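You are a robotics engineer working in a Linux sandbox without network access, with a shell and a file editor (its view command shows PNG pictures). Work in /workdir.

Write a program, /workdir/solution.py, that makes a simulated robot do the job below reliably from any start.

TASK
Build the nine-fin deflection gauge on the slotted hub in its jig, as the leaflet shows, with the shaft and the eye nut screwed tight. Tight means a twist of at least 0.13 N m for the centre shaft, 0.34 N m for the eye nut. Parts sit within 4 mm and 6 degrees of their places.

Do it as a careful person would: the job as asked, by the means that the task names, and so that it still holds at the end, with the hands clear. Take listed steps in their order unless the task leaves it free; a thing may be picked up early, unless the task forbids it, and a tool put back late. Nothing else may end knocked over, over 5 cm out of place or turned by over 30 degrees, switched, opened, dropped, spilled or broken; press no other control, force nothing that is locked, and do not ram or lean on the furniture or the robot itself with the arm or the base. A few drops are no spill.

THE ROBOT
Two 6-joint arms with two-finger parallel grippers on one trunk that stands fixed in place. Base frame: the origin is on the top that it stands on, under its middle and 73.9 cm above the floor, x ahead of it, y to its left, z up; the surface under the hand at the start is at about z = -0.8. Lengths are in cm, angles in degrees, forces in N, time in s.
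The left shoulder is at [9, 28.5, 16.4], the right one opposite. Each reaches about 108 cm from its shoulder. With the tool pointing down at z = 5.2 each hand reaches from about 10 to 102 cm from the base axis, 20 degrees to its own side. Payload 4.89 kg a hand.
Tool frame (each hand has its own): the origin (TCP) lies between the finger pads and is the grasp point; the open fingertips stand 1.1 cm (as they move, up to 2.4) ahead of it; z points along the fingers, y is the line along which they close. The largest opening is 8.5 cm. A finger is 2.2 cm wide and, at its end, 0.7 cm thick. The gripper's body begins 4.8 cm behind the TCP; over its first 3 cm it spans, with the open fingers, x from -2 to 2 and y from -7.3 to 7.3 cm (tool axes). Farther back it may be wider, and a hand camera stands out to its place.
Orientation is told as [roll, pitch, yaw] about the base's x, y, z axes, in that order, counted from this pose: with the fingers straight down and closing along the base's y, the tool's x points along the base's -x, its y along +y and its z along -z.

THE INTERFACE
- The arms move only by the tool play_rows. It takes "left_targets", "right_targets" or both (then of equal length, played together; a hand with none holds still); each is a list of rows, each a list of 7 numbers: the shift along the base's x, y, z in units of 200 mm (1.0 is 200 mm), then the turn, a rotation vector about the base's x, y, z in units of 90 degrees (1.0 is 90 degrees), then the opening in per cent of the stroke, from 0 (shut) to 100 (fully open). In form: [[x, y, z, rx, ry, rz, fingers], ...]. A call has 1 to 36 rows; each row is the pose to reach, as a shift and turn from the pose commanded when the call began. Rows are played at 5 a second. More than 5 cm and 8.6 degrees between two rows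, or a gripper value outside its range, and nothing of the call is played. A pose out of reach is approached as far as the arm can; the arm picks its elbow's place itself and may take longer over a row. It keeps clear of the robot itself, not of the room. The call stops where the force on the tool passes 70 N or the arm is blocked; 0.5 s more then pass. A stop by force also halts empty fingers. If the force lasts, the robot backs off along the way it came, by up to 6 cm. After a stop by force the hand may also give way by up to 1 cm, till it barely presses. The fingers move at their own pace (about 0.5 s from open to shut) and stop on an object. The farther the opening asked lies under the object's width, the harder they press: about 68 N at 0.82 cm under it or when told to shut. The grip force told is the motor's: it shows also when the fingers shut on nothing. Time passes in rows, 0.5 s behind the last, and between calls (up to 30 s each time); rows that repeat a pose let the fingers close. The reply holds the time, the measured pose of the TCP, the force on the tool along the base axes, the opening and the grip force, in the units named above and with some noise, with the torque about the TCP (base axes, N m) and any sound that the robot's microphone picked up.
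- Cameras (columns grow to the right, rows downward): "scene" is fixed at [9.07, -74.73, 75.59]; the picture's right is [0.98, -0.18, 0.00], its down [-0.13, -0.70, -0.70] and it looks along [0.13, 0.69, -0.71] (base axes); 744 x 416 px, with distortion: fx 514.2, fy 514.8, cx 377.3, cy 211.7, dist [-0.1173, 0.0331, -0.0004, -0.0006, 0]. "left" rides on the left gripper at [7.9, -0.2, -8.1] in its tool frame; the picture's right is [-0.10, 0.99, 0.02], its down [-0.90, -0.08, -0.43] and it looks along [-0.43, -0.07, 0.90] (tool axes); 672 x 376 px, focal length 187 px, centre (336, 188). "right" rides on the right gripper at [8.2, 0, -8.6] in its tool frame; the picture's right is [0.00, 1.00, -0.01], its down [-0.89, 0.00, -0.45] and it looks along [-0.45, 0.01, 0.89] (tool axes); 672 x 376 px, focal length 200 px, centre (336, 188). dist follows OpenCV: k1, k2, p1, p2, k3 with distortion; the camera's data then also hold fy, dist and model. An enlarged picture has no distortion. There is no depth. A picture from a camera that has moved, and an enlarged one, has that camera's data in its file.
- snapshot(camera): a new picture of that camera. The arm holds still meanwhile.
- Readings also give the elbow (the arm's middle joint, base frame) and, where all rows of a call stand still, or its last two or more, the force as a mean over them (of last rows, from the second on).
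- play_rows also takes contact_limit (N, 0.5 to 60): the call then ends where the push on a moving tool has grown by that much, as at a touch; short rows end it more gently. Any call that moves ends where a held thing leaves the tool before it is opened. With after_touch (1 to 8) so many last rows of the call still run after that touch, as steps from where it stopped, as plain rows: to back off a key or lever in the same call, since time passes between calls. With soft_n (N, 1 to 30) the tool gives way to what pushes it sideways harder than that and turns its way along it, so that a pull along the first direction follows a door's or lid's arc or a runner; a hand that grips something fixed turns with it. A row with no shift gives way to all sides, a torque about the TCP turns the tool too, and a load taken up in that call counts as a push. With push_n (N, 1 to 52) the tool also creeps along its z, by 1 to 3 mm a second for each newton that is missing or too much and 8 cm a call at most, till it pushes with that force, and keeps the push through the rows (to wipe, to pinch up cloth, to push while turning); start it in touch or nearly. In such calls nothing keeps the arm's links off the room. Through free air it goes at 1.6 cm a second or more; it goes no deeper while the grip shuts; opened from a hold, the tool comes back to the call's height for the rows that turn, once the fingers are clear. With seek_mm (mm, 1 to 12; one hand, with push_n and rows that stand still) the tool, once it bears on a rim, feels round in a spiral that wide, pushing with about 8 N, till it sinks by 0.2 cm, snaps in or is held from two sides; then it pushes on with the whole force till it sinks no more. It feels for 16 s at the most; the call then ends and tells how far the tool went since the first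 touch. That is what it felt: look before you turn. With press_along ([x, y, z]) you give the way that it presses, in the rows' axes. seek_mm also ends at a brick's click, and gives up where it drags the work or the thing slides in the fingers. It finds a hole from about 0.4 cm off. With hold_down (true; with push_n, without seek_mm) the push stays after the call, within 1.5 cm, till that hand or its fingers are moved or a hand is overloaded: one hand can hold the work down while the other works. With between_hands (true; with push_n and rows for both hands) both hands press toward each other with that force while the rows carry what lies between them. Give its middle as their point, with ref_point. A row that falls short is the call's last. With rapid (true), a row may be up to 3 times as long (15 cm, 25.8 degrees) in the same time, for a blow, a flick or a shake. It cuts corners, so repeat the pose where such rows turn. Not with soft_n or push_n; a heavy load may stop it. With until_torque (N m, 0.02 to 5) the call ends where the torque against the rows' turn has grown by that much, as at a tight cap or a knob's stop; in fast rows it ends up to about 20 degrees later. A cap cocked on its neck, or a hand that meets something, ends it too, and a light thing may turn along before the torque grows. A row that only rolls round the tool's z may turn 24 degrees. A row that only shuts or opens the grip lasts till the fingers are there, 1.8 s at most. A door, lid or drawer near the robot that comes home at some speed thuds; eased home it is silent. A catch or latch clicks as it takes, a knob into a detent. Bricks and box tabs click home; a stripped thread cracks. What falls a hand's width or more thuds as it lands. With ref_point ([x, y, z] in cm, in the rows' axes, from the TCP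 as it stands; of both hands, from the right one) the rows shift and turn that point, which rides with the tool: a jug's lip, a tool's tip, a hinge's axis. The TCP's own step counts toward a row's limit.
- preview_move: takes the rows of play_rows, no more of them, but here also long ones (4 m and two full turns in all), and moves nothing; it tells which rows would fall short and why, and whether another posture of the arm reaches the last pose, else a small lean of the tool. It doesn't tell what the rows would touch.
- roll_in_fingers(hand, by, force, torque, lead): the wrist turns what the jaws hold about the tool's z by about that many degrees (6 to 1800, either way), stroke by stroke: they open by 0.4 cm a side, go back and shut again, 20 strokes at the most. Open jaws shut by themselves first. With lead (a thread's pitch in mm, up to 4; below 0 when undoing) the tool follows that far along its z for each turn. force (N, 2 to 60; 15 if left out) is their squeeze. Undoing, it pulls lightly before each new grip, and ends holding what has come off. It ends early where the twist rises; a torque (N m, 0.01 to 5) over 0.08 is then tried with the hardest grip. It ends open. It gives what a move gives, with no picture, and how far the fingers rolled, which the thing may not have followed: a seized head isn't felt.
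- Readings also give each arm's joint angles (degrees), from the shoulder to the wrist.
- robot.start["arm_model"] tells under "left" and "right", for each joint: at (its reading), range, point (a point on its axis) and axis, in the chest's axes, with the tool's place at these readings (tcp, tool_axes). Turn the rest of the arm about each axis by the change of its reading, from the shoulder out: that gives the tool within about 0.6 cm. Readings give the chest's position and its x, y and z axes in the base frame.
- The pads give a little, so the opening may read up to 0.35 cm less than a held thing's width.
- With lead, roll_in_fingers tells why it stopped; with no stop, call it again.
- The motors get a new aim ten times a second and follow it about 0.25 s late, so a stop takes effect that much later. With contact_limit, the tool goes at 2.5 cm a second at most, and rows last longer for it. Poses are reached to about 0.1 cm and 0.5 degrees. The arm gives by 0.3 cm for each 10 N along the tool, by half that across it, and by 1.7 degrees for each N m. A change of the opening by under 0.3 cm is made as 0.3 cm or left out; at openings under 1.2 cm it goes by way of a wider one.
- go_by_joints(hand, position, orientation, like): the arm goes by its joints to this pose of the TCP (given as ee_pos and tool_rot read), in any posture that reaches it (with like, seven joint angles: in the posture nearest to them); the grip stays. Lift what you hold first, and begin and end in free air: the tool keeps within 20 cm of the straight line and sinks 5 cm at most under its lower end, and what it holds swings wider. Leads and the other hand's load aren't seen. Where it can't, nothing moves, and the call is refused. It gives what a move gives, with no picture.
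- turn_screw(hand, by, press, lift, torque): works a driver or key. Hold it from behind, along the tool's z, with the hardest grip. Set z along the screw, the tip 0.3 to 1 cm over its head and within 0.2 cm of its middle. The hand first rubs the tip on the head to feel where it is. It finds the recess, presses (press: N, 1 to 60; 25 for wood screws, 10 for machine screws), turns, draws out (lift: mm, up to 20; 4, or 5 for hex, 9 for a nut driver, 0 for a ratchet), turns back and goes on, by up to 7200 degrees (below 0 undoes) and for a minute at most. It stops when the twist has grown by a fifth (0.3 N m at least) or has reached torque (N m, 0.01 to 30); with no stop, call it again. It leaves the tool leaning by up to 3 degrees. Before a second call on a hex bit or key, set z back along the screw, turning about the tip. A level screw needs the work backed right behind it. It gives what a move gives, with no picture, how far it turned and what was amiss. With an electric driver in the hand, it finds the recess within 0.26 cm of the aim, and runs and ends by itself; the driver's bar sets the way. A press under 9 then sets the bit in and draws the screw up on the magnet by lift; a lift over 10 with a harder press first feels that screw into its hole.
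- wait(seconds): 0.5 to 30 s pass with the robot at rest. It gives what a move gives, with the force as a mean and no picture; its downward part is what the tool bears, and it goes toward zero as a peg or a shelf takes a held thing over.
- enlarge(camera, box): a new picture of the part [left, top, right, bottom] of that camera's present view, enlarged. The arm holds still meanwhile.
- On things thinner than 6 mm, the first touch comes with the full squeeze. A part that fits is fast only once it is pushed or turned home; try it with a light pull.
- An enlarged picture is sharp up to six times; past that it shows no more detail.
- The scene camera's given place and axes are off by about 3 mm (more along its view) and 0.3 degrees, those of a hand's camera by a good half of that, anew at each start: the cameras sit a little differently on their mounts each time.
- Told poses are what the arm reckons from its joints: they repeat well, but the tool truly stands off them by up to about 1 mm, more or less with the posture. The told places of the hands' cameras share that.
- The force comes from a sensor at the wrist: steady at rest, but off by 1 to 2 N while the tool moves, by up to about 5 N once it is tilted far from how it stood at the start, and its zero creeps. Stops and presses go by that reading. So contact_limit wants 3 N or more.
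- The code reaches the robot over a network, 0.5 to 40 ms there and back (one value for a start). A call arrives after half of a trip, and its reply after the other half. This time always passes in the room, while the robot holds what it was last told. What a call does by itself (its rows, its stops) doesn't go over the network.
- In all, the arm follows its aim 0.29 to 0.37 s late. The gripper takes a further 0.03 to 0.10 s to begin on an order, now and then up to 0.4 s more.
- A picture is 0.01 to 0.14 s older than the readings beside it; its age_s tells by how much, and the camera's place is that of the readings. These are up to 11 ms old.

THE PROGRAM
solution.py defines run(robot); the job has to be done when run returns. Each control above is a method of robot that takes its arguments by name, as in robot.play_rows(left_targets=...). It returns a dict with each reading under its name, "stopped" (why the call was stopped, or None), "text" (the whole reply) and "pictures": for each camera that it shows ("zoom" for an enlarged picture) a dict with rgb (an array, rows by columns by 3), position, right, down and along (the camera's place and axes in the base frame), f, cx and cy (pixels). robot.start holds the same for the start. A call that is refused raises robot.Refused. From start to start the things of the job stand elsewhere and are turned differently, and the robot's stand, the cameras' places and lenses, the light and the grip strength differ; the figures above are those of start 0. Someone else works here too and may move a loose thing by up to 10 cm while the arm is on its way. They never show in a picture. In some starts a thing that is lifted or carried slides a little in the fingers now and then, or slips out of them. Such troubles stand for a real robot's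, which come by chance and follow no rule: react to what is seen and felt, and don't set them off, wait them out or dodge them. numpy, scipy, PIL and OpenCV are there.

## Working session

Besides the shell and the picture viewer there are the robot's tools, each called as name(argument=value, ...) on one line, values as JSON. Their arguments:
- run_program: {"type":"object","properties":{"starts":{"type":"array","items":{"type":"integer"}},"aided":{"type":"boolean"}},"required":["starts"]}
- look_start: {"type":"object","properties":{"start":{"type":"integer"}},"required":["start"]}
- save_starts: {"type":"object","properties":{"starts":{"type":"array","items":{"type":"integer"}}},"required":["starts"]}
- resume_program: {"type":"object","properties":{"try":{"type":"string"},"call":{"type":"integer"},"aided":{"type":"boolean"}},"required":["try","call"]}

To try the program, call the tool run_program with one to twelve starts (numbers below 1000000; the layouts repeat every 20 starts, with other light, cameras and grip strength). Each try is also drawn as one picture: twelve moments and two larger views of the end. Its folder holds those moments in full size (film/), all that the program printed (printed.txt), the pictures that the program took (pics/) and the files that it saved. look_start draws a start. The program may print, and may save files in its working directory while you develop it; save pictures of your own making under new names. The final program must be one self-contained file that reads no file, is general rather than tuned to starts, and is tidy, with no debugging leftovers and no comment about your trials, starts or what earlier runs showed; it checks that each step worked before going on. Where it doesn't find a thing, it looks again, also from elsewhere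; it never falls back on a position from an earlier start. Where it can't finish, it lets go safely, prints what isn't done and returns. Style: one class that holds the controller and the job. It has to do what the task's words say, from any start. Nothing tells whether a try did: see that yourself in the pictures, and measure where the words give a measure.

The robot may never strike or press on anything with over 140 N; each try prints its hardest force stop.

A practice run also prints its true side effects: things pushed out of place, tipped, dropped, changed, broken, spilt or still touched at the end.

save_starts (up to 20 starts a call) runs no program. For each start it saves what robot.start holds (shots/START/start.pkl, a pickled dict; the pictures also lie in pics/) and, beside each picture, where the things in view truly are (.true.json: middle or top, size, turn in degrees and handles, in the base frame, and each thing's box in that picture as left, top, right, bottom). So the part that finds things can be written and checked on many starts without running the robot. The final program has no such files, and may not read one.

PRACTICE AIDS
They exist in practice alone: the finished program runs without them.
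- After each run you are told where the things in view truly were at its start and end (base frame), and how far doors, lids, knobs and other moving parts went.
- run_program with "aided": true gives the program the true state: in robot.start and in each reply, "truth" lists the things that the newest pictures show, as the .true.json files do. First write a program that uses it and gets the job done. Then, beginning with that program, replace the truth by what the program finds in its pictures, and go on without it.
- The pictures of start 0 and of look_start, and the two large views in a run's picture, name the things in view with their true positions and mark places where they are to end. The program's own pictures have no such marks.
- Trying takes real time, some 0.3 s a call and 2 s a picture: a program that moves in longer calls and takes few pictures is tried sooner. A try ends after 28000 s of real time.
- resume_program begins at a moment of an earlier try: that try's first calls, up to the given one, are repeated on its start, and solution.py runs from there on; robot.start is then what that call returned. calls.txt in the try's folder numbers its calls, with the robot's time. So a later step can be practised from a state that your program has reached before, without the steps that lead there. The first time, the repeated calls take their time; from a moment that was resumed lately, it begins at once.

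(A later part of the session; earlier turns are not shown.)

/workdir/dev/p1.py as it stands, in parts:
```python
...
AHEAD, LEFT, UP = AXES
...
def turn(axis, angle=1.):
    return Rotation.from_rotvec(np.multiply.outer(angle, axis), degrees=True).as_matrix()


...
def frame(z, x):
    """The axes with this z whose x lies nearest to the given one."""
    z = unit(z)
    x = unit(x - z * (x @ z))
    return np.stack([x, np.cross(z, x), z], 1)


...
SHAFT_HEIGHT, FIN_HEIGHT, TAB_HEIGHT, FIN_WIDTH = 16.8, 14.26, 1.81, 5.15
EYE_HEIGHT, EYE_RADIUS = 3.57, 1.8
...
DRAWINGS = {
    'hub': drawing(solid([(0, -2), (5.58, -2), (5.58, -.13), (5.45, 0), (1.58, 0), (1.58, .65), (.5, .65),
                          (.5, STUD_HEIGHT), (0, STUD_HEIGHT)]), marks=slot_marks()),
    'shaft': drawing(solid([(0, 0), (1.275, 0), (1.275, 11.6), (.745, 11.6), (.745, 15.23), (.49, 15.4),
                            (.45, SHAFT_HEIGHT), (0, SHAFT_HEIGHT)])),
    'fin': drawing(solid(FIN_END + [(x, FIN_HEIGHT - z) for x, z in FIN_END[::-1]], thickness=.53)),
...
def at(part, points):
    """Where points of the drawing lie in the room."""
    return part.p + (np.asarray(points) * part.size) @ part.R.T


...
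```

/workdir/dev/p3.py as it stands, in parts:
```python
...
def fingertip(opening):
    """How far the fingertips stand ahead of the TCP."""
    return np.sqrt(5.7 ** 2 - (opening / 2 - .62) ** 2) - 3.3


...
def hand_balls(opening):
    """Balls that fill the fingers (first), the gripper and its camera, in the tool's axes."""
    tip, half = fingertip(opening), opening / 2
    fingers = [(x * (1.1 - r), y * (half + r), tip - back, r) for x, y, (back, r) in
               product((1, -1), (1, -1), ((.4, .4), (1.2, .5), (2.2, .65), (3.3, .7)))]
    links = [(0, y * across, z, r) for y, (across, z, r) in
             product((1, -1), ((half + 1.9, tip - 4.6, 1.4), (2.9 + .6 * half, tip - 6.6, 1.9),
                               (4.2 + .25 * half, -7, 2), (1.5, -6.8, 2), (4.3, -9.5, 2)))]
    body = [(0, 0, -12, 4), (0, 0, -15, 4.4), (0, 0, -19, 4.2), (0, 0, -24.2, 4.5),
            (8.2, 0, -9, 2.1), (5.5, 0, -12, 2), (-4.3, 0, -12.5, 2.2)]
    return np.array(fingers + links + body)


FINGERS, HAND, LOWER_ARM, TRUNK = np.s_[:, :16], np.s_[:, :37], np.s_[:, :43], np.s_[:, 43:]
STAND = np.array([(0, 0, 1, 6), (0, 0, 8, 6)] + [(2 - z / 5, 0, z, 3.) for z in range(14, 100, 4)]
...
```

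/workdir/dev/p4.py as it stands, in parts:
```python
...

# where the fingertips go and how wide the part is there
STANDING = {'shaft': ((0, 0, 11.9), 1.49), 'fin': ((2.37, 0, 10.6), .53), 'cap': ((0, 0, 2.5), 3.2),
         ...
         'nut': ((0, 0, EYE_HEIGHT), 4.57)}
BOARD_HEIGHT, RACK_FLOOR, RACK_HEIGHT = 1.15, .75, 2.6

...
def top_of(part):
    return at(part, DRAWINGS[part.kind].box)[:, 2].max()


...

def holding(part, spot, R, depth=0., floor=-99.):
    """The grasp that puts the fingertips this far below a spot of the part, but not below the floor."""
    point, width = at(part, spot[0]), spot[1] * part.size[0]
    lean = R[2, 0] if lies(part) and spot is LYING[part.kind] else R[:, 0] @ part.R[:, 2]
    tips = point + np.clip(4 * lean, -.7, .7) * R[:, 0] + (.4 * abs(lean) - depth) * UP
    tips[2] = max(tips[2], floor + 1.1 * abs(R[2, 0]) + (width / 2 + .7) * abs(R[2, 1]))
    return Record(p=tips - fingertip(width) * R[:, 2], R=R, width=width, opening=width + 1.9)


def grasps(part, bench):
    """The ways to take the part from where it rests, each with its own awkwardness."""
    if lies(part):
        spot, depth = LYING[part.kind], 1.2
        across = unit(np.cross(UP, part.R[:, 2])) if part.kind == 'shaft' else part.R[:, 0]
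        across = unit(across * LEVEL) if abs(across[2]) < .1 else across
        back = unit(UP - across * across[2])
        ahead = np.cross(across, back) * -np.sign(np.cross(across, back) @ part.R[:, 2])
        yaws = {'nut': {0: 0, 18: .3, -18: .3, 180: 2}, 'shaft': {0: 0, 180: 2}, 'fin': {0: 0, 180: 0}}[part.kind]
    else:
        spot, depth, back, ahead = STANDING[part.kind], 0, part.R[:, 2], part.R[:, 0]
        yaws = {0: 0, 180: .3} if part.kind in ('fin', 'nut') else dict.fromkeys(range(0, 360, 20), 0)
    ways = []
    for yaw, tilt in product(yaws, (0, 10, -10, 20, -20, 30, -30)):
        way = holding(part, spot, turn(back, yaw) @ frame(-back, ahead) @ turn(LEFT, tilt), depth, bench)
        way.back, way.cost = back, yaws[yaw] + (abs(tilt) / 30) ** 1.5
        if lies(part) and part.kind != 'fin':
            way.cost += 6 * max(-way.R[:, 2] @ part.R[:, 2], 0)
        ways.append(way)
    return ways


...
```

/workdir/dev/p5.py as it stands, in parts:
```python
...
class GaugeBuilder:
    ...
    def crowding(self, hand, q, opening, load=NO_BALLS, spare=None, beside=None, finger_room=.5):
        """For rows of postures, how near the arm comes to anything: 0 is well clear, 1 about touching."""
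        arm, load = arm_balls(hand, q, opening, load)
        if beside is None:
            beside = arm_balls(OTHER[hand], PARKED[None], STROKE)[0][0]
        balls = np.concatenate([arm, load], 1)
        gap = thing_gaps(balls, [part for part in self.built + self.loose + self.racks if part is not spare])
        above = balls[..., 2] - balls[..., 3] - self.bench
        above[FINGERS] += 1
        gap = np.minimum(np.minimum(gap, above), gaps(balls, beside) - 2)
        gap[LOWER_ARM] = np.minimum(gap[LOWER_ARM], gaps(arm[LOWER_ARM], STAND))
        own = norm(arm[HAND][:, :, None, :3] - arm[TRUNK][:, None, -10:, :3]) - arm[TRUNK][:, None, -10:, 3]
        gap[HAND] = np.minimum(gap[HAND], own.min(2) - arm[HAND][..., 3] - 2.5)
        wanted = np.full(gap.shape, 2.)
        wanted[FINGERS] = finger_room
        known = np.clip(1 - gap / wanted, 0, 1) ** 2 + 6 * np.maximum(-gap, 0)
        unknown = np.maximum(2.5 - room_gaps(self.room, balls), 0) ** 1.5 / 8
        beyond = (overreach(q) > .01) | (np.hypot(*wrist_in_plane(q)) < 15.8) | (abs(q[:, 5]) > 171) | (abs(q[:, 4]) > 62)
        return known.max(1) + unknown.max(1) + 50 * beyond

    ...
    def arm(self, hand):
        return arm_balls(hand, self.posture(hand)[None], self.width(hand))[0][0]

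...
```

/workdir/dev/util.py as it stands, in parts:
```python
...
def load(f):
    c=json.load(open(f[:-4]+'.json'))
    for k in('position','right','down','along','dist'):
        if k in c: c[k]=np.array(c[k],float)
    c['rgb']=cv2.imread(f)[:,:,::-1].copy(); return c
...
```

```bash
        """Views of the bench round a place, from four sides."""
        point, views = place * LEVEL + (self.bench + 4) * UP, []
        hand = self.nearer_hand(point)
        for _ in range(4):
            self.stand_off(hand, point, [view.eye - point for view in views], 32)
            views.append(self.zoom(hand, point[None], 19))
        return views

    def locate(self, kind):
        """The part of this kind to take next; looks again, and from elsewhere, if none is known."""
        if self.missed_at is not None:
            place, self.missed_at = self.missed_at, None
            self.take_stock(self.look_round(place))
        for yaw in (0., 70., -50., None):
            if parts := [part for part in self.loose if part.kind == kind]:
                return min(parts, key=lambda part: norm(part.p - self.built[0].p) - 100 * lies(part)
                           + sum(200 * (norm(way.part.p - part.p) < 2) for way in self.failed_grasps))
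            if yaw is None:
                raise LookupError(f"the {PARTS[kind].name} isn't to be seen")
            self.take_stock(self.survey(yaw))
            self.phantoms = []
            self.map_room()

    def examine(self, part, views, reach):
        """Measures a loose part anew, and gives it up if the newest view doesn't show it there."""
        self.loose = [other for other in self.loose if other is not part]
        seen, score = measure(part, views, self.built + self.loose, reach)
        latest = likeness(seen, cut(views[-1:], seen, .5), lattice(.2, .1), self.built + self.loose).max()
        if score < .8 * PARTS[part.kind].plain or latest < .5 * score:
            self.phantoms.append(part)
            self.missed_at = part.p
            raise RuntimeError("it isn't where it seemed to be")
        self.loose.append(seen)
        return seen

    # ------------------------------------------------------------ handling

    def free_seats(self, kind):
        hub = self.built[0]
        seats = [thing(kind, hub.p + R @ (PARTS[kind].seat * hub.size), R, hub.size)
                 for R in turn(UP, np.arange(9) * 40.) @ hub.R]
        return [seat for seat in seats if not any(part.kind == kind and norm(part.p - seat.p) < .7 for part in self.built)]

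    def best_seat(self, hand, load):
        """The cost and the place of the best seat; slots that are awkward for the other hand go first."""
        seats = self.free_seats(load.kind)
        p, R = map(np.array, zip(*(carrying(load, seat) for seat in seats)))
        cost = self.approach_cost(hand, p, R, STANDING[load.kind][1], rises=(1, 4, 8), finger_room=.2)
        if load.kind == 'fin':
            cost -= abs(posture(OTHER[hand], p, R)[:, 5]) / 2000
        else:
            cost += abs(posture(hand, p, R)[:, 5] - (90 if load.kind == 'nut' else .5 * self.posture(hand)[5])) / 500
        return cost.min(), seats[cost.argmin()]

    def plan_grasp(self, part):
        """The hand and the grasp that keep clearest of everything."""
        options = []
        for hand in HANDS:
            ways = grasps(part, self.bench)
            p, R = np.array([way.p for way in ways]), np.array([way.R for way in ways])
            q = posture(hand, p, R)
            costs = self.approach_cost(hand, p, R, ways[0].opening, spare=part)
            costs += abs(q[:, 5]) / 1500 + (q[:, 1] / 110) ** 2 + .1 * (abs(self.posture(hand) - PARKED).max() < 2)
            for way, cost in zip(ways, costs):
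                way.hand, way.part, way.cost = hand, part, way.cost + cost
                way.cost += sum(.3 + 2 * np.exp(-(norm(turn_of(old.R @ way.R.T)) / 25) ** 2)
                                for old in self.failed_grasps if old.hand == hand and norm(old.part.p - part.p) < 2)
                if part.kind == 'fin' and not lies(part) and way.cost < 20:
                    way.cost += self.best_seat(hand, in_tool(part, way.p, way.R))[0]
            options += ways
        way = min(options, key=lambda way: way.cost)
        if way.cost > 15:
            self.failed_grasps.append(way)
            raise RuntimeError('neither hand can get at it')
        return way

    def shut_on(self, hand, part, width):
        """Shuts the fingers and gives the part as they hold it, if they stop at its width."""
        load = in_tool(part, *self.pose(hand))
        self.grip(hand, 0)
        if not max(width - .45, .2) < self.width(hand) < width + .3:
            self.grip(hand, max(width, self.width(hand)) + 1.5)
            raise RuntimeError("the fingers didn't close on it")
        return load

    def pick(self, part):
        """Looks at the part from several sides, takes it and lifts it; gives the hand that has it."""
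        way, views = self.plan_grasp(part), []
        hand, point = way.hand, middle_of(part) * LEVEL + top_of(part) * UP
        for _ in range(1 + lies(part)):
            sights = [way.R @ (self.camera[hand].eye - 8 * UP)] + [view.eye - point for view in views]
            self.stand_off(hand, point, sights, spare=part)
            views.append(self.look_at(hand, part))
        part = self.examine(part, views, 1.2)
        way = self.plan_grasp(part)
        self.park(OTHER[way.hand])
        hand = way.hand
        self.failed_grasps.append(way)
        rise = top_of(part) + 2.5 - (way.p + fingertip(way.opening) * way.R[:, 2])[2] + 1.1 * abs(way.R[2, 0])
        self.opening[hand] = way.opening
        self.go(hand, way.p + rise * way.back, way.R)
        try:
            part = self.examine(part, views + [self.look_at(hand, part, 1.)], .36)
        finally:
            self.failed_grasps.pop()
        way = min(grasps(part, self.bench), key=lambda other: norm(turn_of(other.R @ way.R.T)))
        way.hand, way.part = hand, part
        self.failed_grasps.append(way)
        self.glide(hand, way.p + (rise - 1.5) * way.back, way.R, pace=1)
        if self.glide(hand, way.p, way.R, pace=.35, contact_limit=5):
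            if self.pose(hand)[0][2] - way.p[2] > (.9 if lies(part) else .3):
                raise RuntimeError('the fingers met something beside it')
            self.shift(hand, (.3 + fingertip(way.width) - fingertip(way.opening)) * way.back)
        self.load[hand], self.origin = self.shut_on(hand, part, way.width), part
        self.failed_grasps.pop()
        self.loose = [other for other in self.loose if other is not part]
        self.shift(hand, 3.5 * way.back, pace=1)
        return hand

    def plan_meeting(self, giver):
        """The giver's posture at which the other hand can best take its load by the top, and that hand's turn."""
        taker, load, options = OTHER[giver], self.load[giver], []
        spot = STANDING[load.kind]
        for x, y, z, rise, swing in product((24, 33, 42), (-12, 0, 12), (30, 38), (25, 40, 55), (-25, 0, 25)):
            axis = unit(heading(90. * INWARD[giver] + swing) + np.tan(np.radians(rise)) * UP)
            R = frame(axis, -UP) @ frame(load.R[:, 2], UP).T
            p = (x, y, z) - R @ at(load, spot[0])
            part = thing(load.kind, p + R @ load.p, R @ load.R, load.size)
            ahead = np.cross(axis, UP) if load.kind == 'shaft' else part.R[:, 0]
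            for side in (1, -1):
                way = holding(part, spot, frame(-axis, side * ahead))
                cost = z / 100 + .3 * (norm((p - self.built[0].p) * LEVEL) < 11) + .3 * (side < 0 and load.kind == 'fin')
                options.append((cost, posture(giver, p, R), posture(giver, p - 8 * R[:, 2], R),
                                posture(taker, way.p, way.R), posture(taker, way.p + 8 * axis, way.R)))
        cost, *postures = map(np.array, zip(*options))
        for hand, q, balls in zip((giver, giver, taker, taker), postures, (load_balls(load, 0), *[NO_BALLS] * 3)):
            cost += self.crowding(hand, q, 6, balls, beside=np.array([[0, 0, 999, 0]])) + (q[:, 4] / 90) ** 4 + (q[:, 5] / 300) ** 4
        return postures[0][cost.argmin()], poses(taker, postures[2][cost.argmin()][None])[1][0]

    def hand_over(self, giver):
        """Passes a part that was taken lying to the other hand, which takes it by its top."""
        taker, (meeting, axes) = OTHER[giver], self.plan_meeting(giver)
        self.travel(giver, meeting)
        part = self.held(giver)
        spot = STANDING[part.kind]
        part = self.sight(giver, part, [.2, .05, .05, 2, 2, 6])
        way = holding(part, spot, axes)
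        clear = (DRAWINGS[part.kind].box[:, 2].max() - spot[0][2]) * part.size[2] + 2.5
        self.opening[taker] = way.opening + .6
        self.go(taker, way.p - clear * axes[:, 2], axes)
        part = self.sight(taker, part, [.4, .4, .05, 2, .5, 3], .8)
        ahead = axes[:, 0] if part.kind == 'shaft' else part.R[:, 0] * np.sign(part.R[:, 0] @ axes[:, 0])
        way = holding(part, spot, frame(-part.R[:, 2], ahead))
        self.glide(taker, way.p - (clear - 1) * way.R[:, 2], way.R)
        if self.glide(taker, way.p, way.R, pace=.4, contact_limit=5):
            raise RuntimeError('the hands met')
        load = self.shut_on(taker, part, way.width)
        self.load[giver], self.load[taker] = None, load
        self.grip(giver, self.width(giver) + 2)
        self.shift(giver, -8 * self.pose(giver)[1][:, 2], pace=2)
        self.park(giver)
        return taker

    def sight(self, hand, part, slack, reach=.3):
        """The part as one picture shows it, given how far it may be off in this tool's axes."""
        pieces, axes = cut([self.look_at(hand, part, 1 + reach)], part, reach), self.pose(hand)[1]
        seen = fit(search([part], pieces, lattice(reach, .1) @ axes.T, .1), pieces, slack, .3, axes=axes)
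        return seen if likeness(seen, pieces)[0] > .3 else part

    def realign(self, hand, seat):
        """Measures the hub, which has some play in its jig, and moves what is built and the seat with it."""
        mark = next((part for part in self.built if part.kind == 'cap'), self.built[0])
        others = [part for part in self.built if part is not mark] + [self.held(hand)]
        pieces = cut([self.look_at(hand, mark, .5)], mark, .5)
        start = search([moved(mark, R=turn(UP, yaw)) for yaw in ((-3., 0., 3.) if mark.kind == 'hub' else (0.,))],
                       pieces, lattice(.4, .08), .08, others)
        seen = fit(start, pieces, [.3, .3, 0, 0, 0, 3 * (mark.kind == 'hub')], .2, others)
        if likeness(seen, pieces, others=others)[0] < .35:
            return seat
        R = seen.R @ mark.R.T
        *self.built, seat = (thing(part.kind, seen.p + R @ (part.p - mark.p), R @ part.R, part.size)
                             for part in self.built + [seat])
        return seat

    def caught(self, hand):
        """Whether the held part meets something to both sides when it is lifted a little."""
        sideways, forces = .35 * self.pose(hand)[1][:, 1], []
        self.shift(hand, .3 * UP)
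        for step in (1, -2):
            self.shift(hand, step * sideways, pace=.25)
            forces.append(self.force_at_rest(hand))
        self.shift(hand, sideways)
        return (forces[1] - forces[0]) @ unit(sideways) > 2.5

    def lower(self, hand, z, free, limit=7):
        """Goes down till the load bears; tells how far above this height that is."""
        self.shift(hand, (z - .45 - self.pose(hand)[0][2]) * UP, pace=.28, contact_limit=limit)
        push = self.force_at_rest(hand) - free
        self.shift(hand, np.clip(push * (.015, .015, .03), -.3, .6))
        return self.pose(hand)[0][2] - z

    def insert(self, hand, seat, depth):
        """Lowers the held part into its seat, feeling round for it if it lands on the rim."""
        p, R = carrying(self.load[hand], seat)
        free = self.force_at_rest(hand)
        for offset in sorted(lattice(.45, .2), key=norm):
            self.glide(hand, (p + offset) * LEVEL + self.pose(hand)[0][2] * UP, R)
            short = self.lower(hand, p[2], free)
            if short < .25:
                return
            if short < depth - .45 or self.caught(hand):
                self.lower(hand, p[2], free, 12)
                return
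            self.shift(hand, .2 * UP)
        raise RuntimeError("it doesn't go into its seat")

    def place(self, hand):
        """Sets the held part on the gauge; gives its seat."""
        load = self.load[hand]
        seat, depth = self.best_seat(hand, load)[1], PARTS[load.kind].depth * self.size[2]
        p, R = carrying(load, seat)
        self.go(hand, p + (depth + (3.5 if load.kind in LYING else 1.8)) * UP, R)
        if load.kind != 'cap':
            seat = self.realign(hand, seat)
        self.insert(hand, seat, depth)
        return seat

    def release(self, hand, spread):
        """Opens the fingers by this much and lifts them off the part."""
        top = top_of(self.held(hand)) if self.load[hand] else self.pose(hand)[0][2] + 4
        self.load[hand] = None
        self.grip(hand, self.width(hand) + spread)
        self.shift(hand, max(top + 4.5 - self.pose(hand)[0][2], 3) * UP, pace=1.5)

    def screw_shaft(self, hand, seat):
        """Starts the thread, takes the shaft lower down by its body and turns it tight."""
        p, R = self.pose(hand)
        start = turn(UP, -np.arange(1, 9) * 7.)
        self.play(hand, seat.p + start @ (p - seat.p) - .05 * UP, start @ R, until_torque=.15)
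        self.load[hand] = None
        self.grip(hand, 4.5)
        upright = frame(-UP, self.pose(hand)[1][:, 0])
        self.glide(hand, at(seat, SHAFT_HEIGHT * UP) - 4.2 * UP, upright, pace=.4, contact_limit=8)
        for _ in range(4):
            reply = self.call('roll_in_fingers', hand=hand, by=1800, force=20, torque=SHAFT_TORQUE, lead=10 * THREAD_LEAD)
            if 'torque asked' in str(reply['stopped']):
                return moved(seat, -.62 * self.size[2] * UP)
        raise LookupError("the centre shaft doesn't come tight")

    def screw_nut(self, hand, seat):
        """Turns the nut down half a turn at a time, then tightens it in small steps."""
        self.load[hand] = None
        for _ in range(14):
            stroke = self.posture(hand)[5] + 90
            self.roll(hand, stroke, 12, stroke / 360 * THREAD_LEAD, until_torque=.15)
            while .12 < self.twist(hand) < NUT_TORQUE and self.posture(hand)[5] > -160:
                self.roll(hand, 3)
            if self.twist(hand) >= NUT_TORQUE:
                return moved(seat, -.55 * self.size[2] * UP)
            self.grip(hand, 6.2)
            self.roll(hand, -180 * (self.posture(hand)[5] < -15))
            free = self.force_at_rest(hand)
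            self.grip(hand, 0)
            if self.width(hand) < .2:
                self.missed_at = self.pose(hand)[0]
                raise RuntimeError('it fell off the shaft')
            self.shift(hand, np.clip(.012 * (self.force_at_rest(hand) - free) * LEVEL, -.2, .2))
        raise LookupError("the eye nut doesn't come tight")

    def twist(self, hand):
        return self.call('wait', seconds=.5)[hand + '_torque'][2]

    def sits(self, hand, seat):
        """Whether pictures show the part on its seat."""
        point, views = middle_of(seat) * LEVEL + top_of(seat) * UP, []
        sights = [self.pose(hand)[1] @ (self.camera[hand].eye - 14 * UP)]
        for _ in range(3):
            self.stand_off(hand, point, sights + [view.eye - point for view in views])
            views.append(self.look_at(hand, seat, 1.))
            pieces = cut(views, seat, .5)
            seen = fit(search([moved(seat, z * UP) for z in (-.3, 0, .3, .7, 1.2, 1.8)], pieces, lattice(.24, .08), .08, self.built),
                       pieces, [.1, .1, .3, 1, 1], .2, self.built)
            if likeness(seen, pieces, others=self.built)[0] > .3 and norm(middle_of(seen) - middle_of(seat)) < .55:
                return True
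        return False

    def let_go(self):
        """Frees both hands: an empty one backs off, and a held part goes back where it came from."""
        for hand in sorted(HANDS, key=lambda hand: bool(self.load[hand])):
            p, R = self.pose(hand)
            if self.load[hand]:
                home, load = self.origin, self.load[hand]
                if lies(home) and load.R[2, 2] < -.8:
                    home = self.standing_room(hand, load)
                self.park(OTHER[hand])
                p, R = carrying(load, home)
                self.go(hand, p + 6 * UP, R)
                self.glide(hand, p + 5.5 * UP, R)
                self.lower(hand, p[2], self.force_at_rest(hand))
                self.release(hand, 1.2)
                self.loose.append(home)
            elif p[2] < 45:
                self.shift(hand, -6 * R[:, 2], pace=1.5)

    def standing_room(self, hand, load):
        """Where a part that is held by its top can be stood: a fin in an empty slot of a rack."""
        if load.kind == 'fin':
            homes = [thing('fin', rack.p, rack.R, rack.size) for rack in self.racks]
        else:
            homes = [thing(load.kind, middle_of(self.origin) * LEVEL + self.bench * UP, R, load.size)
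                     for R in turn(UP, np.arange(12) * 30.)]
        p, R = map(np.array, zip(*(carrying(load, home) for home in homes)))
        return homes[self.approach_cost(hand, p, R, STANDING[load.kind][1]).argmin()]

    # ------------------------------------------------------------ the job

    def mount(self, kind):
        """Fetches one part and fits it."""
        part = self.locate(kind)
        hand = self.pick(part)
        if lies(self.origin):
            if kind == 'fin' and self.load[hand].R[:, 2] @ (-.3, 0, 1) < 0:
                self.load[hand], self.origin = end_for_end(self.load[hand]), end_for_end(self.origin)
            hand = self.hand_over(hand)
        seat = self.place(hand)
        if kind in ('shaft', 'nut'):
            seat = (self.screw_shaft if kind == 'shaft' else self.screw_nut)(hand, seat)
        self.release(hand, .75 if kind == 'fin' else 1.6)
        if not self.sits(hand, seat):
            self.missed_at = seat.p
            raise RuntimeError("it isn't on its seat")
        self.built.append(seat)
        self.phantoms = []

    def persevere(self, name, step, *arguments):
        for _ in range(ATTEMPTS):
            try:
                return step(*arguments)
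            except (RuntimeError, self.robot.Refused) as trouble:
                print(f'{name}: {trouble}')
                self.free_hands()
        raise LookupError(f'the {name} failed {ATTEMPTS} times')

    def free_hands(self):
        for _ in range(3):
            try:
                return self.let_go()
            except (RuntimeError, self.robot.Refused) as trouble:
                print(f'letting go: {trouble}')
        return None

    def prepare(self):
        self.make_ready()
        self.take_stock(self.find_hub())
        self.map_room()

    def run(self):
        try:
            self.persevere('first look', self.prepare)
            for kind in ORDER:
                self.persevere(PARTS[kind].name, self.mount, kind)
            print('The gauge is built, with the shaft and the eye nut tight.')
        except LookupError as trouble:
            left = ORDER[max(len(self.built) - 1, 0):]
            print(f'Stopped: {trouble}. Not fitted:', ', '.join(f'{left.count(kind)} {PARTS[kind].name}' for kind in dict.fromkeys(left)))
            self.free_hands()
        for hand in HANDS:
            with suppress(RuntimeError, self.robot.Refused):
                self.park(hand)


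def run(robot):
    GaugeBuilder(robot).run()
E
sed -i 's/^from itertools import product/from contextlib import suppress\nfrom itertools import product/' dev/p1.py
cat > dev/dbg.py <<'E'

import time, pickle, os, traceback, json
np.set_printoptions(precision=2,suppress=True,linewidth=200)
LOG=open("log.txt","w"); ME=[None]
def print(*a): LOG.write("%6.1f #%d "%(ME[0].now['t'],ME[0].n)+" ".join(map(str,a))+"\n"); LOG.flush()
NAMES={'cap':'nose cap','shaft':'centre shaft','washer':'brass washer','collar':'red collar','nut':'eye nut','fin':'gauge fin','hub':'slotted hub'}
def off(part):
    T=[t for t in ME[0].now.get('truth') or [] if t['name']==NAMES[part.kind]]; m=middle_of(part)
    s='%s at %s tilt %.1f yaw %.0f'%(part.kind,m,np.degrees(np.arccos(np.clip(part.R[2,2],-1,1))),bearing(part.R[:,2 if lies(part) else 0]))
    if T: t=min(T,key=lambda t:norm(m-t['centre'])); s+=' | off %s tilt %s yaw %s'%(m-t['centre'],t.get('tilt'),t.get('yaw'))
    return s
def draw(tag,part,pieces,others=()):
    ims=[]
    for v in pieces[-4:]:
        k=360/max(v.rgb.shape[:2]); im=cv2.resize(v.rgb,None,fx=k,fy=k,interpolation=cv2.INTER_CUBIC); im=np.clip(im*min(2.2,220/np.percentile(im,98)),0,255).astype(np.uint8)
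        for u in (project(v,seen_edges(part,v,others)[0])+.5)*k-.5: cv2.circle(im,(int(round(u[0]*16)),int(round(u[1]*16))),9,(0,255,0),-1,cv2.LINE_AA,4)
        ims.append(np.pad(im,((0,362-im.shape[0]),(0,2),(0,0))))
    if ims: cv2.imwrite('o%04d_%s_%s.jpg'%(ME[0].n,tag,part.kind),np.hstack(ims)[:,:,::-1])
_fit,_like,_measure,_detect=fit,likeness,measure,detect; LAST=[None]
def likeness(part,pieces,shifts=np.zeros((1,3)),others=(),step=0.):
    r=_like(part,pieces,shifts,others,step); LAST[0]=(part,pieces,others,r.max()); return r
def measure(part,views,others,reach):
    r,s=_measure(part,views,others,reach); print('  measure %.2f'%s,off(r)); draw('m',r,cut(views,r,.5),others); return r,s
def detect(views,kind,count,*a):
    r=_detect(views,kind,count,*a); print(' detect',kind,count,'->',len(r))
    for p in r: print('    %.2f'%_like(p,nearest_pieces(views,p,.5))[0],off(p))
    return r
def last(tag):
    p,pc,o,s=LAST[0]; print('  %s %.2f'%(tag,s),off(p)); draw(tag,p,pc,o)
class Dbg(GaugeBuilder):
    n=0
    def call(s,control,**a):
        s.n+=1
        try: return GaugeBuilder.call(s,control,**a)
        finally:
            ex=[l[:130] for l in s.now['text'].split('\n') if not l.startswith(('left_','right_','chest','t:','left joints','right joints','taken')) and 'as much as was asked' not in l and 'of its own' not in l]
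            if ex: print('   >',control,ex)
    def mount(s,kind):
        pickle.dump({k:v for k,v in vars(s).items() if k not in('robot','now','overviews','room')},open('state%04d.pkl'%s.n,'wb'))
        print('MOUNT',kind,len(s.built),'cpu %.0f'%time.process_time()); GaugeBuilder.mount(s,kind)
    def map_room(s):
        GaugeBuilder.map_room(s); np.savez_compressed('room.npz',floor=s.room.floor,distance=s.room.distance.astype(np.float16))
    def take_stock(s,views):
        def pack(v): d=dict(vars(v)); d['rgb']=cv2.imencode('.png',v.rgb)[1]; d.pop('unblocked'); d.pop('wood',0); return d
        pickle.dump(([pack(v) for v in views],[pack(v) for v in s.overviews] if len(views)>9 else [],{k:getattr(s,k) for k in('built','loose','racks','phantoms','size','bench')}),open('stock%04d.pkl'%s.n,'wb'))
        print('stock size',s.size,'bench %.2f'%s.bench,off(s.built[0]),'arm',s.error['left'][6:]); GaugeBuilder.take_stock(s,views)
    def plan_grasp(s,part):
        w=GaugeBuilder.plan_grasp(s,part); print('  plan',w.hand,'cost %.2f'%w.cost,posture(w.hand,w.p,w.R).round(),'cam %.1f'%(w.R[:,0]@part.R[:,2 if lies(part) else 0])); return w
    def sight(s,hand,*a): r=GaugeBuilder.sight(s,hand,*a); last('sight'); return r
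    def plan_meeting(s,g): r=GaugeBuilder.plan_meeting(s,g); print('  meeting',r[0]); return r
    def realign(s,hand,seat): r=GaugeBuilder.realign(s,hand,seat); last('realign'); print('   moved',r.p-seat.p,'q',s.posture(hand).round(),'held',off(s.held(hand))); return r
    def shut_on(s,hand,part,width):
        try: return GaugeBuilder.shut_on(s,hand,part,width)
        finally: print('  shut %.2f of %.2f'%(s.width(hand),width),s.now[hand+'_contact_force'],s.now[hand+'_grasp_force'])
    def lower(s,hand,z,free,*a): r=GaugeBuilder.lower(s,hand,z,free,*a); print('  lower short %.2f'%r,'push',s.f-free); return r
    def force_at_rest(s,hand): s.g=getattr(s,'f',0); s.f=GaugeBuilder.force_at_rest(s,hand); return s.f
    def caught(s,hand): r=GaugeBuilder.caught(s,hand); print('  caught',r,s.f-s.g); return r
    def twist(s,hand): r=GaugeBuilder.twist(s,hand); print('  twist',r,'spin %.0f z %.2f'%tuple(s.posture(hand)[[5,2]]),s.now[hand+'_contact_force']); return r
    def sits(s,hand,seat): r=GaugeBuilder.sits(s,hand,seat); last('sits'); print('   sits',r,middle_of(LAST[0][0])-middle_of(seat)); return r
def run(robot):
    b=ME[0]=Dbg(robot)
    try:
        if RESUME and robot.start['t']>1:
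            d,n=RESUME; vars(b).update(pickle.load(open('/workdir/runs/%s/state%04d.pkl'%(d,n),'rb'))); z=np.load('/workdir/runs/%s/room.npz'%d); b.room=Record(floor=z['floor'],distance=z['distance'].astype(np.float32))
            for kind in ORDER[len(b.built)-1:][:STEPS]: b.persevere(PARTS[kind].name,b.mount,kind)
        else: b.run()
    except Exception: print(traceback.format_exc())
    print('END cpu %.0f'%time.process_time())
E
cat > dev/build.sh <<'E'
#!/bin/bash
# build.sh -> final; build.sh dbg [try call [steps]] -> debug build
cd /workdir
python - "$@" <<'P'
import sys
s='\n\n\n'.join(open(f'dev/p{i}.py').read().rstrip() for i in range(1,6))+'\n'
a=sys.argv[1:]
if a: s+=open('dev/dbg.py').read()+'RESUME=%r\nSTEPS=%s\n'%((a[1],int(a[2])) if a[1:] else None,a[3] if a[3:] else 99)
open('solution.py','w').write(s); compile(s,'s','exec')
P
E
chmod +x dev/build.sh; dev/build.sh dbg; wc -l solution.py
cat > tmp/t11.py <<'E'
exec(open('/workdir/dev/t.py').read())
cal=pickle.load(open('tmp/cal.pkl','rb'))
print(arm_balls('left',PARKED[None],5)[0].shape,len(hand_balls(5)))
for n in range(100,110):
    g,size,z0=facts(n); W=V(n,['wide'],err=cal[n])
    if n==105: W=[v for v in W if v.hand=='left']
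    for v in W: v.wood=bare_wood(v,z0)
    b=GaugeBuilder(Record(start=pickle.load(open('shots/3/start.pkl','rb'))))
    b.bench=z0; b.size=size; b.overviews=W; hub=Record(**cal[n]['hubleft']); hub.size=size; b.built=[hub]
    b.loose=[true_thing(k,t,size) for k in NAMES for t in g(NAMES[k])]; b.racks=[thing('rack',p.p,p.R,p.size) for p in b.loose if p.kind=='fin']; b.map_room(); s=[]; t0=time.time()
    for kind in ORDER:
        part=b.locate(kind)
        try: w=b.plan_grasp(part)
        except RuntimeError: w=b.failed_grasps.pop()
        b.loose=[p for p in b.loose if p is not part]
        tilt=np.degrees(np.arccos(-w.R[2,2].clip(-1,1)))
        s.append('%s:%s%.1f%s%s'%(kind[:2],w.hand[0].upper(),w.cost,'/%.0f'%tilt if tilt>1 else '','f' if (kind=='fin' and w.R[:,0]@part.R[:,0]<0 or kind=='nut' and w.R[:,0]@part.R[:,2]>0) else ''))
        if kind=='nut': b.load[w.hand]=in_tool(part,w.p,w.R); q,R=b.plan_meeting(w.hand); s.append(str(q.round()))
        else: b.built.append(b.best_seat(w.hand,in_tool(part,w.p,w.R))[1])
    print(n,' '.join(s),'%.1fs'%(time.time()-t0))
E
export OMP_NUM_THREADS=1; python tmp/t11.py
```

```text
1574 solution.py
(1, 53, 4) 33
100 sh:L0.2 fi:R1.5/20 fi:R1.4/20 fi:R1.5/20 fi:L1.6/20 fi:R0.5 fi:R1.7/20 fi:R1.7/20 fi:R1.8/20f fi:R0.7f ca:L0.1 wa:L0.2 co:R0.6/20 nu:R0.7/10 [ 35.  21.  31. -53.  25.  35.] 2.0s
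101 sh:L0.2 fi:R1.3/20 fi:R1.3/20 fi:R1.4/20 fi:R1.4/20 fi:R1.5/30 fi:R1.4/20 fi:R0.4 fi:R1.4/20 fi:R0.8f ca:L0.1 wa:R0.1 co:R0.3/10 nu:R0.1 [ 53.  32.  31. -66.  11.   5.] 2.0s
102 sh:R0.1 fi:L1.4/20 fi:R1.4/20 fi:L1.4/20 fi:R1.5/20 fi:L1.4/30 fi:L1.4/30 fi:R1.5/30 fi:L0.5 fi:R0.5 ca:L0.1 wa:R0.3 co:R0.2/10 nu:R0.2 [ 33.  41.  31. -62.  29.  14.] 1.8s
103 sh:R0.1 fi:R1.4/20 fi:R1.3/10 fi:L1.3/20 fi:R1.4/20 fi:L1.4/30 fi:R0.5 fi:L1.5/30 fi:L1.5/30 fi:L0.6 ca:L0.1 wa:R0.2 co:L0.5 nu:R1.8/30 [ 52.  29.  31. -95.  13. -25.] 1.6s
104 sh:R0.1 fi:L1.5/20 fi:R1.5/20 fi:L1.5/30 fi:R1.4/20 fi:L1.4/20 fi:R1.4/30 fi:L1.5/30 fi:R0.6 fi:L0.7 ca:L0.0 wa:L0.3 co:L0.1 nu:R0.5/10 [ 53.  30.  32. -76.  12.   3.] 1.7s
105 sh:L0.3 fi:R1.5/10 fi:R1.7/10f fi:R1.8/20f fi:L2.1/10f fi:R1.7/20f fi:L2.2/10 fi:R1.7/10 fi:R0.4 fi:R0.5/10 ca:L0.1 wa:R0.7/20 co:R0.5/10 nu:R0.3/10 [ 52.  30.  32. -76.  12.   3.] 1.5s
106 sh:R0.1 fi:L1.4/20 fi:L1.4/20 fi:R1.3/20 fi:L1.5/20 fi:R1.4/20 fi:L0.5 fi:R1.4/20 fi:R1.4/30 fi:R0.6/10 ca:L0.3/10 wa:L0.9/10 co:R0.6/20 nu:R0.3/10 [ 52.  30.  31. -89.  13.   0.] 1.9s
107 sh:R0.1 fi:R1.5/30 fi:R1.6/30 fi:L1.7/30 fi:R1.5/30 fi:L1.6/30 fi:R0.8 fi:L1.7/30 fi:L1.6/30 fi:L0.8 ca:L0.2/10 wa:R0.6/20 co:L0.6 nu:R0.1 [ 53.  32.  32. -65.  11.   5.] 1.7s
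108 sh:L0.0 fi:R1.4/20 fi:R2.9/10f fi:R1.4/20 fi:R2.9/10f fi:R1.4/20 fi:R2.8/10f fi:R0.4 fi:R3.1/10f fi:R1.0/10f ca:L0.2 wa:R0.7/20 co:R0.1 nu:R3.0/20 [24. 29. 32.  0. 17. 74.] 1.9s
109 sh:R0.1 fi:L1.4/20 fi:R1.4/20 fi:L1.4/20 fi:R1.4/20 fi:L1.4/20 fi:R1.4/30 fi:L1.4/20 fi:R0.4 fi:L1.0/30 ca:L0.2/10 wa:L1.1/10 co:R0.1 nu:R1.3 [ 9. 26. 32. 11. 34. 92.] 1.9s
```

```bash
cd /workdir && cat > dev/ed.py <<'E'
def ed(f,*pairs):
    f='/workdir/dev/'+f; s=open(f).read()
    for a,b in zip(pairs[::2],pairs[1::2]):
        if isinstance(a,tuple):
            assert s.count(a[0])==1,(a,s.count(a[0])); i=s.index(a[0]); j=s.index(a[1],i+1) if a[1] else len(s); s=s[:i]+b+s[j:]
        else:
            assert s.count(a)==1,(a,s.count(a)); s=s.replace(a,b)
    open(f,'w').write(s)
E
python - <<'E'
exec(open('dev/ed.py').read())
ed('p3.py',("    fingers = [(x * (1.1 - r)","    body = ["),'''    finger = (.4, .4, .4), (.5, 1.2, .5), (.65, 2.2, .65), (.7, 3.3, .7), (1.4, 4.5, .7), (2.6, 5.1, .7), (4.1, 5.7, .7)
    fingers = [(x * (1.1 - r), y * (half + out), tip - back, r) for x, y, (out, back, r) in product((1, -1), (1, -1), finger)]
    links = [(0, y * across, z, 2) for y, (across, z) in
             product((1, -1), ((2.9 + .6 * half, tip - 7.4), (4.2 + .25 * half, -7), (1.5, -6.8), (4.3, -9.5)))]
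''',"np.s_[:, :16], np.s_[:, :37], np.s_[:, :43], np.s_[:, 43:]","np.s_[:, :28], np.s_[:, :-16], np.s_[:, :-10], np.s_[:, -10:]")
ed('p4.py',("# where the fingertips go","BOARD_HEIGHT, RACK_FLOOR"),'''# a point to grip at, how far the fingertips go past it, and how wide the part is there
STANDING = {'shaft': ((0, 0, 11.6), -.35, 1.49), 'fin': ((2.37, 0, FIN_HEIGHT), 3.65, .53), 'cap': ((0, 0, 2.4), -.12, 3.2),
            'washer': ((0, 0, 0), 0, 3.44), 'collar': ((0, 0, 0), -.05, 4.1), 'nut': ((0, 0, EYE_HEIGHT), 1.15, .97)}
LYING = {'shaft': ((0, 0, 5.5), 1.2, 2.55), 'fin': ((FIN_WIDTH / 2, 0, FIN_HEIGHT / 2), 1.2, FIN_WIDTH),
         'nut': ((0, 0, EYE_HEIGHT), 1.2, 4.57)}
''',("def holding(","def grasps("),'''def holding(part, spot, R, back, floor=-99.):
    """The grasp of this spot by a tool that comes from the back, its fingertips staying above the floor."""
    point, depth, width = at(part, spot[0]), spot[1], spot[2] * part.size[0]
    lean = R[:, 0] @ back
    tips = point + np.clip(4 * lean, -.7, .7) * R[:, 0] + (.4 * abs(lean) - depth) * back
    tips = tips + max(floor + 1.1 * abs(R[2, 0]) + (width / 2 + .7) * abs(R[2, 1]) - tips[2], 0) * back
    rise = ((at(part, DRAWINGS[part.kind].box) - tips) @ back).max() + 1.1 * abs(lean) + 2.5
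    p = tips - fingertip(width) * R[:, 2]
    return Record(part=part, p=p, R=R, back=back, hover=p + rise * back, width=width, opening=width + 1.7)


''',"spot, depth = LYING[part.kind], 1.2","spot = LYING[part.kind]","spot, depth, back, ahead = STANDING[part.kind], 0, part","spot, back, ahead = STANDING[part.kind], part",
"turn(LEFT, tilt), depth, bench)","turn(LEFT, tilt), back, bench)","way.back, way.cost = back, yaws[yaw] + (abs(tilt) / 30) ** 1.5","way.cost = yaws[yaw] + abs(tilt) / 40 + (tilt / 30) ** 2")
ed('p5.py',"STANDING[load.kind][1], rises","STANDING[load.kind][2], rises","STANDING[load.kind][1]).argmin","STANDING[load.kind][2]).argmin",
"arm[TRUNK][:, None, -10:, :3]) - arm[TRUNK][:, None, -10:, 3]","arm[TRUNK][:, None, :, :3]) - arm[TRUNK][:, None, :, 3]",
"way.hand, way.part, way.cost = hand, part, way.cost + cost","way.hand, way.cost = hand, way.cost + cost",
("        rise = top_of(part) + 2.5","        self.opening[hand] = way.opening"),"","way.p + rise * way.back","way.hover","way.hand, way.part = hand, part","way.hand = hand",
"way.p + (rise - 1.5) * way.back","way.hover - 1.5 * way.back",
"frame(-axis, side * ahead))","frame(-axis, side * ahead), axis)","way.p + 8 * axis","way.hover","(q[:, 4] / 90) ** 4 + (q[:, 5] / 300) ** 4","((q[:, 3:] / (110, 80, 300)) ** 4).sum(1)",
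("        way = holding(part, spot, axes)","        self.opening[taker]"),"        way = holding(part, spot, axes, -axes[:, 2])\n","way.p - clear * axes[:, 2], axes","way.hover, axes",
"frame(-part.R[:, 2], ahead))","frame(-part.R[:, 2], ahead), part.R[:, 2])","way.p - (clear - 1) * way.R[:, 2]","way.hover - way.back")
E
export OMP_NUM_THREADS=1; python tmp/t11.py; dev/build.sh dbg; wc -l dev/p?.py
```

```text
(1, 63, 4) 43
  206 dev/p1.py
  279 dev/p2.py
  193 dev/p3.py
  164 dev/p4.py
  659 dev/p5.py
 1501 totalTraceback (most recent call last):
  File "/workdir/tmp/t11.py", line 18, in <module>
    if kind=='nut': b.load[w.hand]=in_tool(part,w.p,w.R); q,R=b.plan_meeting(w.hand); s.append(str(q.round()))
                                                              ~~~~~~~~~~~~~~^^^^^^^^
  File "/workdir/dev/p5.py", line 424, in plan_meeting
    cost += self.crowding(hand, q, 6, balls, beside=np.array([[0, 0, 999, 0]])) + ((q[:, 3:] / (110, 80, 300)) ** 4).sum(1)
            ~~~~~~~~~~~~~^^^^^^^^^^^^^^^^^^^^^^^^^^^^^^^^^^^^^^^^^^^^^^^^^^^^^^
  File "/workdir/dev/p5.py", line 106, in crowding
    gap[LOWER_ARM] = np.minimum(gap[LOWER_ARM], gaps(arm[LOWER_ARM], STAND))
                     ~~~~~~~~~~^^^^^^^^^^^^^^^^^^^^^^^^^^^^^^^^^^^^^^^^^^^^^
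ValueError: operands could not be broadcast together with shapes (324,57) (324,53) 
```

```bash
cd /workdir && python - <<'E'
exec(open('dev/ed.py').read())
ed('p3.py',"np.s_[:, :-16], np.s_[:, :-10], np.s_[:, -10:]","np.s_[:, :47], np.s_[:, :53], np.s_[:, 53:]")
E
export OMP_NUM_THREADS=1; python tmp/t11.py; dev/build.sh dbg
```

```text
(1, 63, 4) 43
100 sh:L0.2 fi:L0.1 fi:R0.1 fi:R0.1 fi:R0.2 fi:R0.1 fi:R0.2 fi:R0.2 fi:R0.2 fi:R0.3f ca:L0.1 wa:L0.2 co:R1.0/20 nu:R0.8 [ 35.  43.  31. -47.  23.  38.] 2.4s
101 sh:L0.2 fi:R0.1 fi:R0.0 fi:R0.1 fi:R0.1 fi:R0.2 fi:R0.1 fi:R0.2 fi:R0.1 fi:R0.5f ca:L0.1 wa:R0.1 co:R0.4/10 nu:R0.1 [ 54.  35.  31. -50.   9.   7.] 2.1s
102 sh:R0.1 fi:L0.1 fi:R0.1 fi:L0.1 fi:R0.1 fi:L0.1 fi:L0.1 fi:R0.1 fi:L0.1 fi:R0.1 ca:L0.1 wa:R0.3 co:R0.4/10 nu:R0.2 [ 35.  43.  31. -47.  23.  20.] 2.0s
103 sh:R0.1 fi:R0.1 fi:R0.1 fi:L0.1 fi:R0.1 fi:L0.1 fi:R0.1 fi:L0.2 fi:L0.2 fi:L0.2 ca:L0.1 wa:R0.2 co:L0.5 nu:R2.7/30 [ 53.  31.  31. -65.  11. -18.] 2.0s
104 sh:R0.1 fi:L0.1 fi:R0.1 fi:L0.1 fi:R0.1 fi:L0.1 fi:R0.1 fi:L0.2 fi:R0.1 fi:L0.2 ca:L0.0 wa:L0.3 co:L0.1 nu:R0.6/10 [ 42.  36.  31. -59.  20.  12.] 2.0s
105 sh:L0.3 fi:R0.2 fi:R0.3f fi:R0.3f fi:L1.5f fi:R0.3f fi:L1.2f fi:R1.0/10 fi:R0.1 fi:R0.6/10 ca:L0.1 wa:R1.1/20 co:R0.6 nu:R0.5/10 [ 42.  36.  31. -59.  20.  12.] 1.8s
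106 sh:R0.1 fi:L0.2 fi:L0.2 fi:R0.1 fi:L0.2 fi:R0.1 fi:L0.2 fi:R0.1 fi:R0.2 fi:L0.5 ca:L0.4/10 wa:L1.0/10 co:R1.0/20 nu:L0.4 [-42.  35.  30. -62. -21. -11.] 2.2s
107 sh:R0.1 fi:R0.1 fi:R0.1 fi:L0.1 fi:R0.1 fi:L0.1 fi:R0.1 fi:L0.1 fi:L0.1 fi:L0.1 ca:L0.4/10 wa:R1.0/20 co:L0.6 nu:R0.1 [ 54.  35.  31. -49.   8.   7.] 2.0s
108 sh:L0.0 fi:R0.1 fi:R0.5f fi:R0.0 fi:R0.5f fi:R0.0 fi:R0.6f fi:R0.0 fi:R0.6f fi:L1.3f ca:L0.2 wa:R1.1/20 co:R0.1 nu:R3.4/20 [ 38.  23.  31. -44.  19.   1.] 2.2s
109 sh:R0.1 fi:L0.1 fi:R0.1 fi:L0.0 fi:R0.1 fi:L0.0 fi:R0.1 fi:L0.1 fi:R0.1 fi:R1.2f ca:L0.4/10 wa:L1.3/10 co:R0.1 nu:R1.7 [ -2.  35.  31.  30.  44. 111.] 2.3s
```

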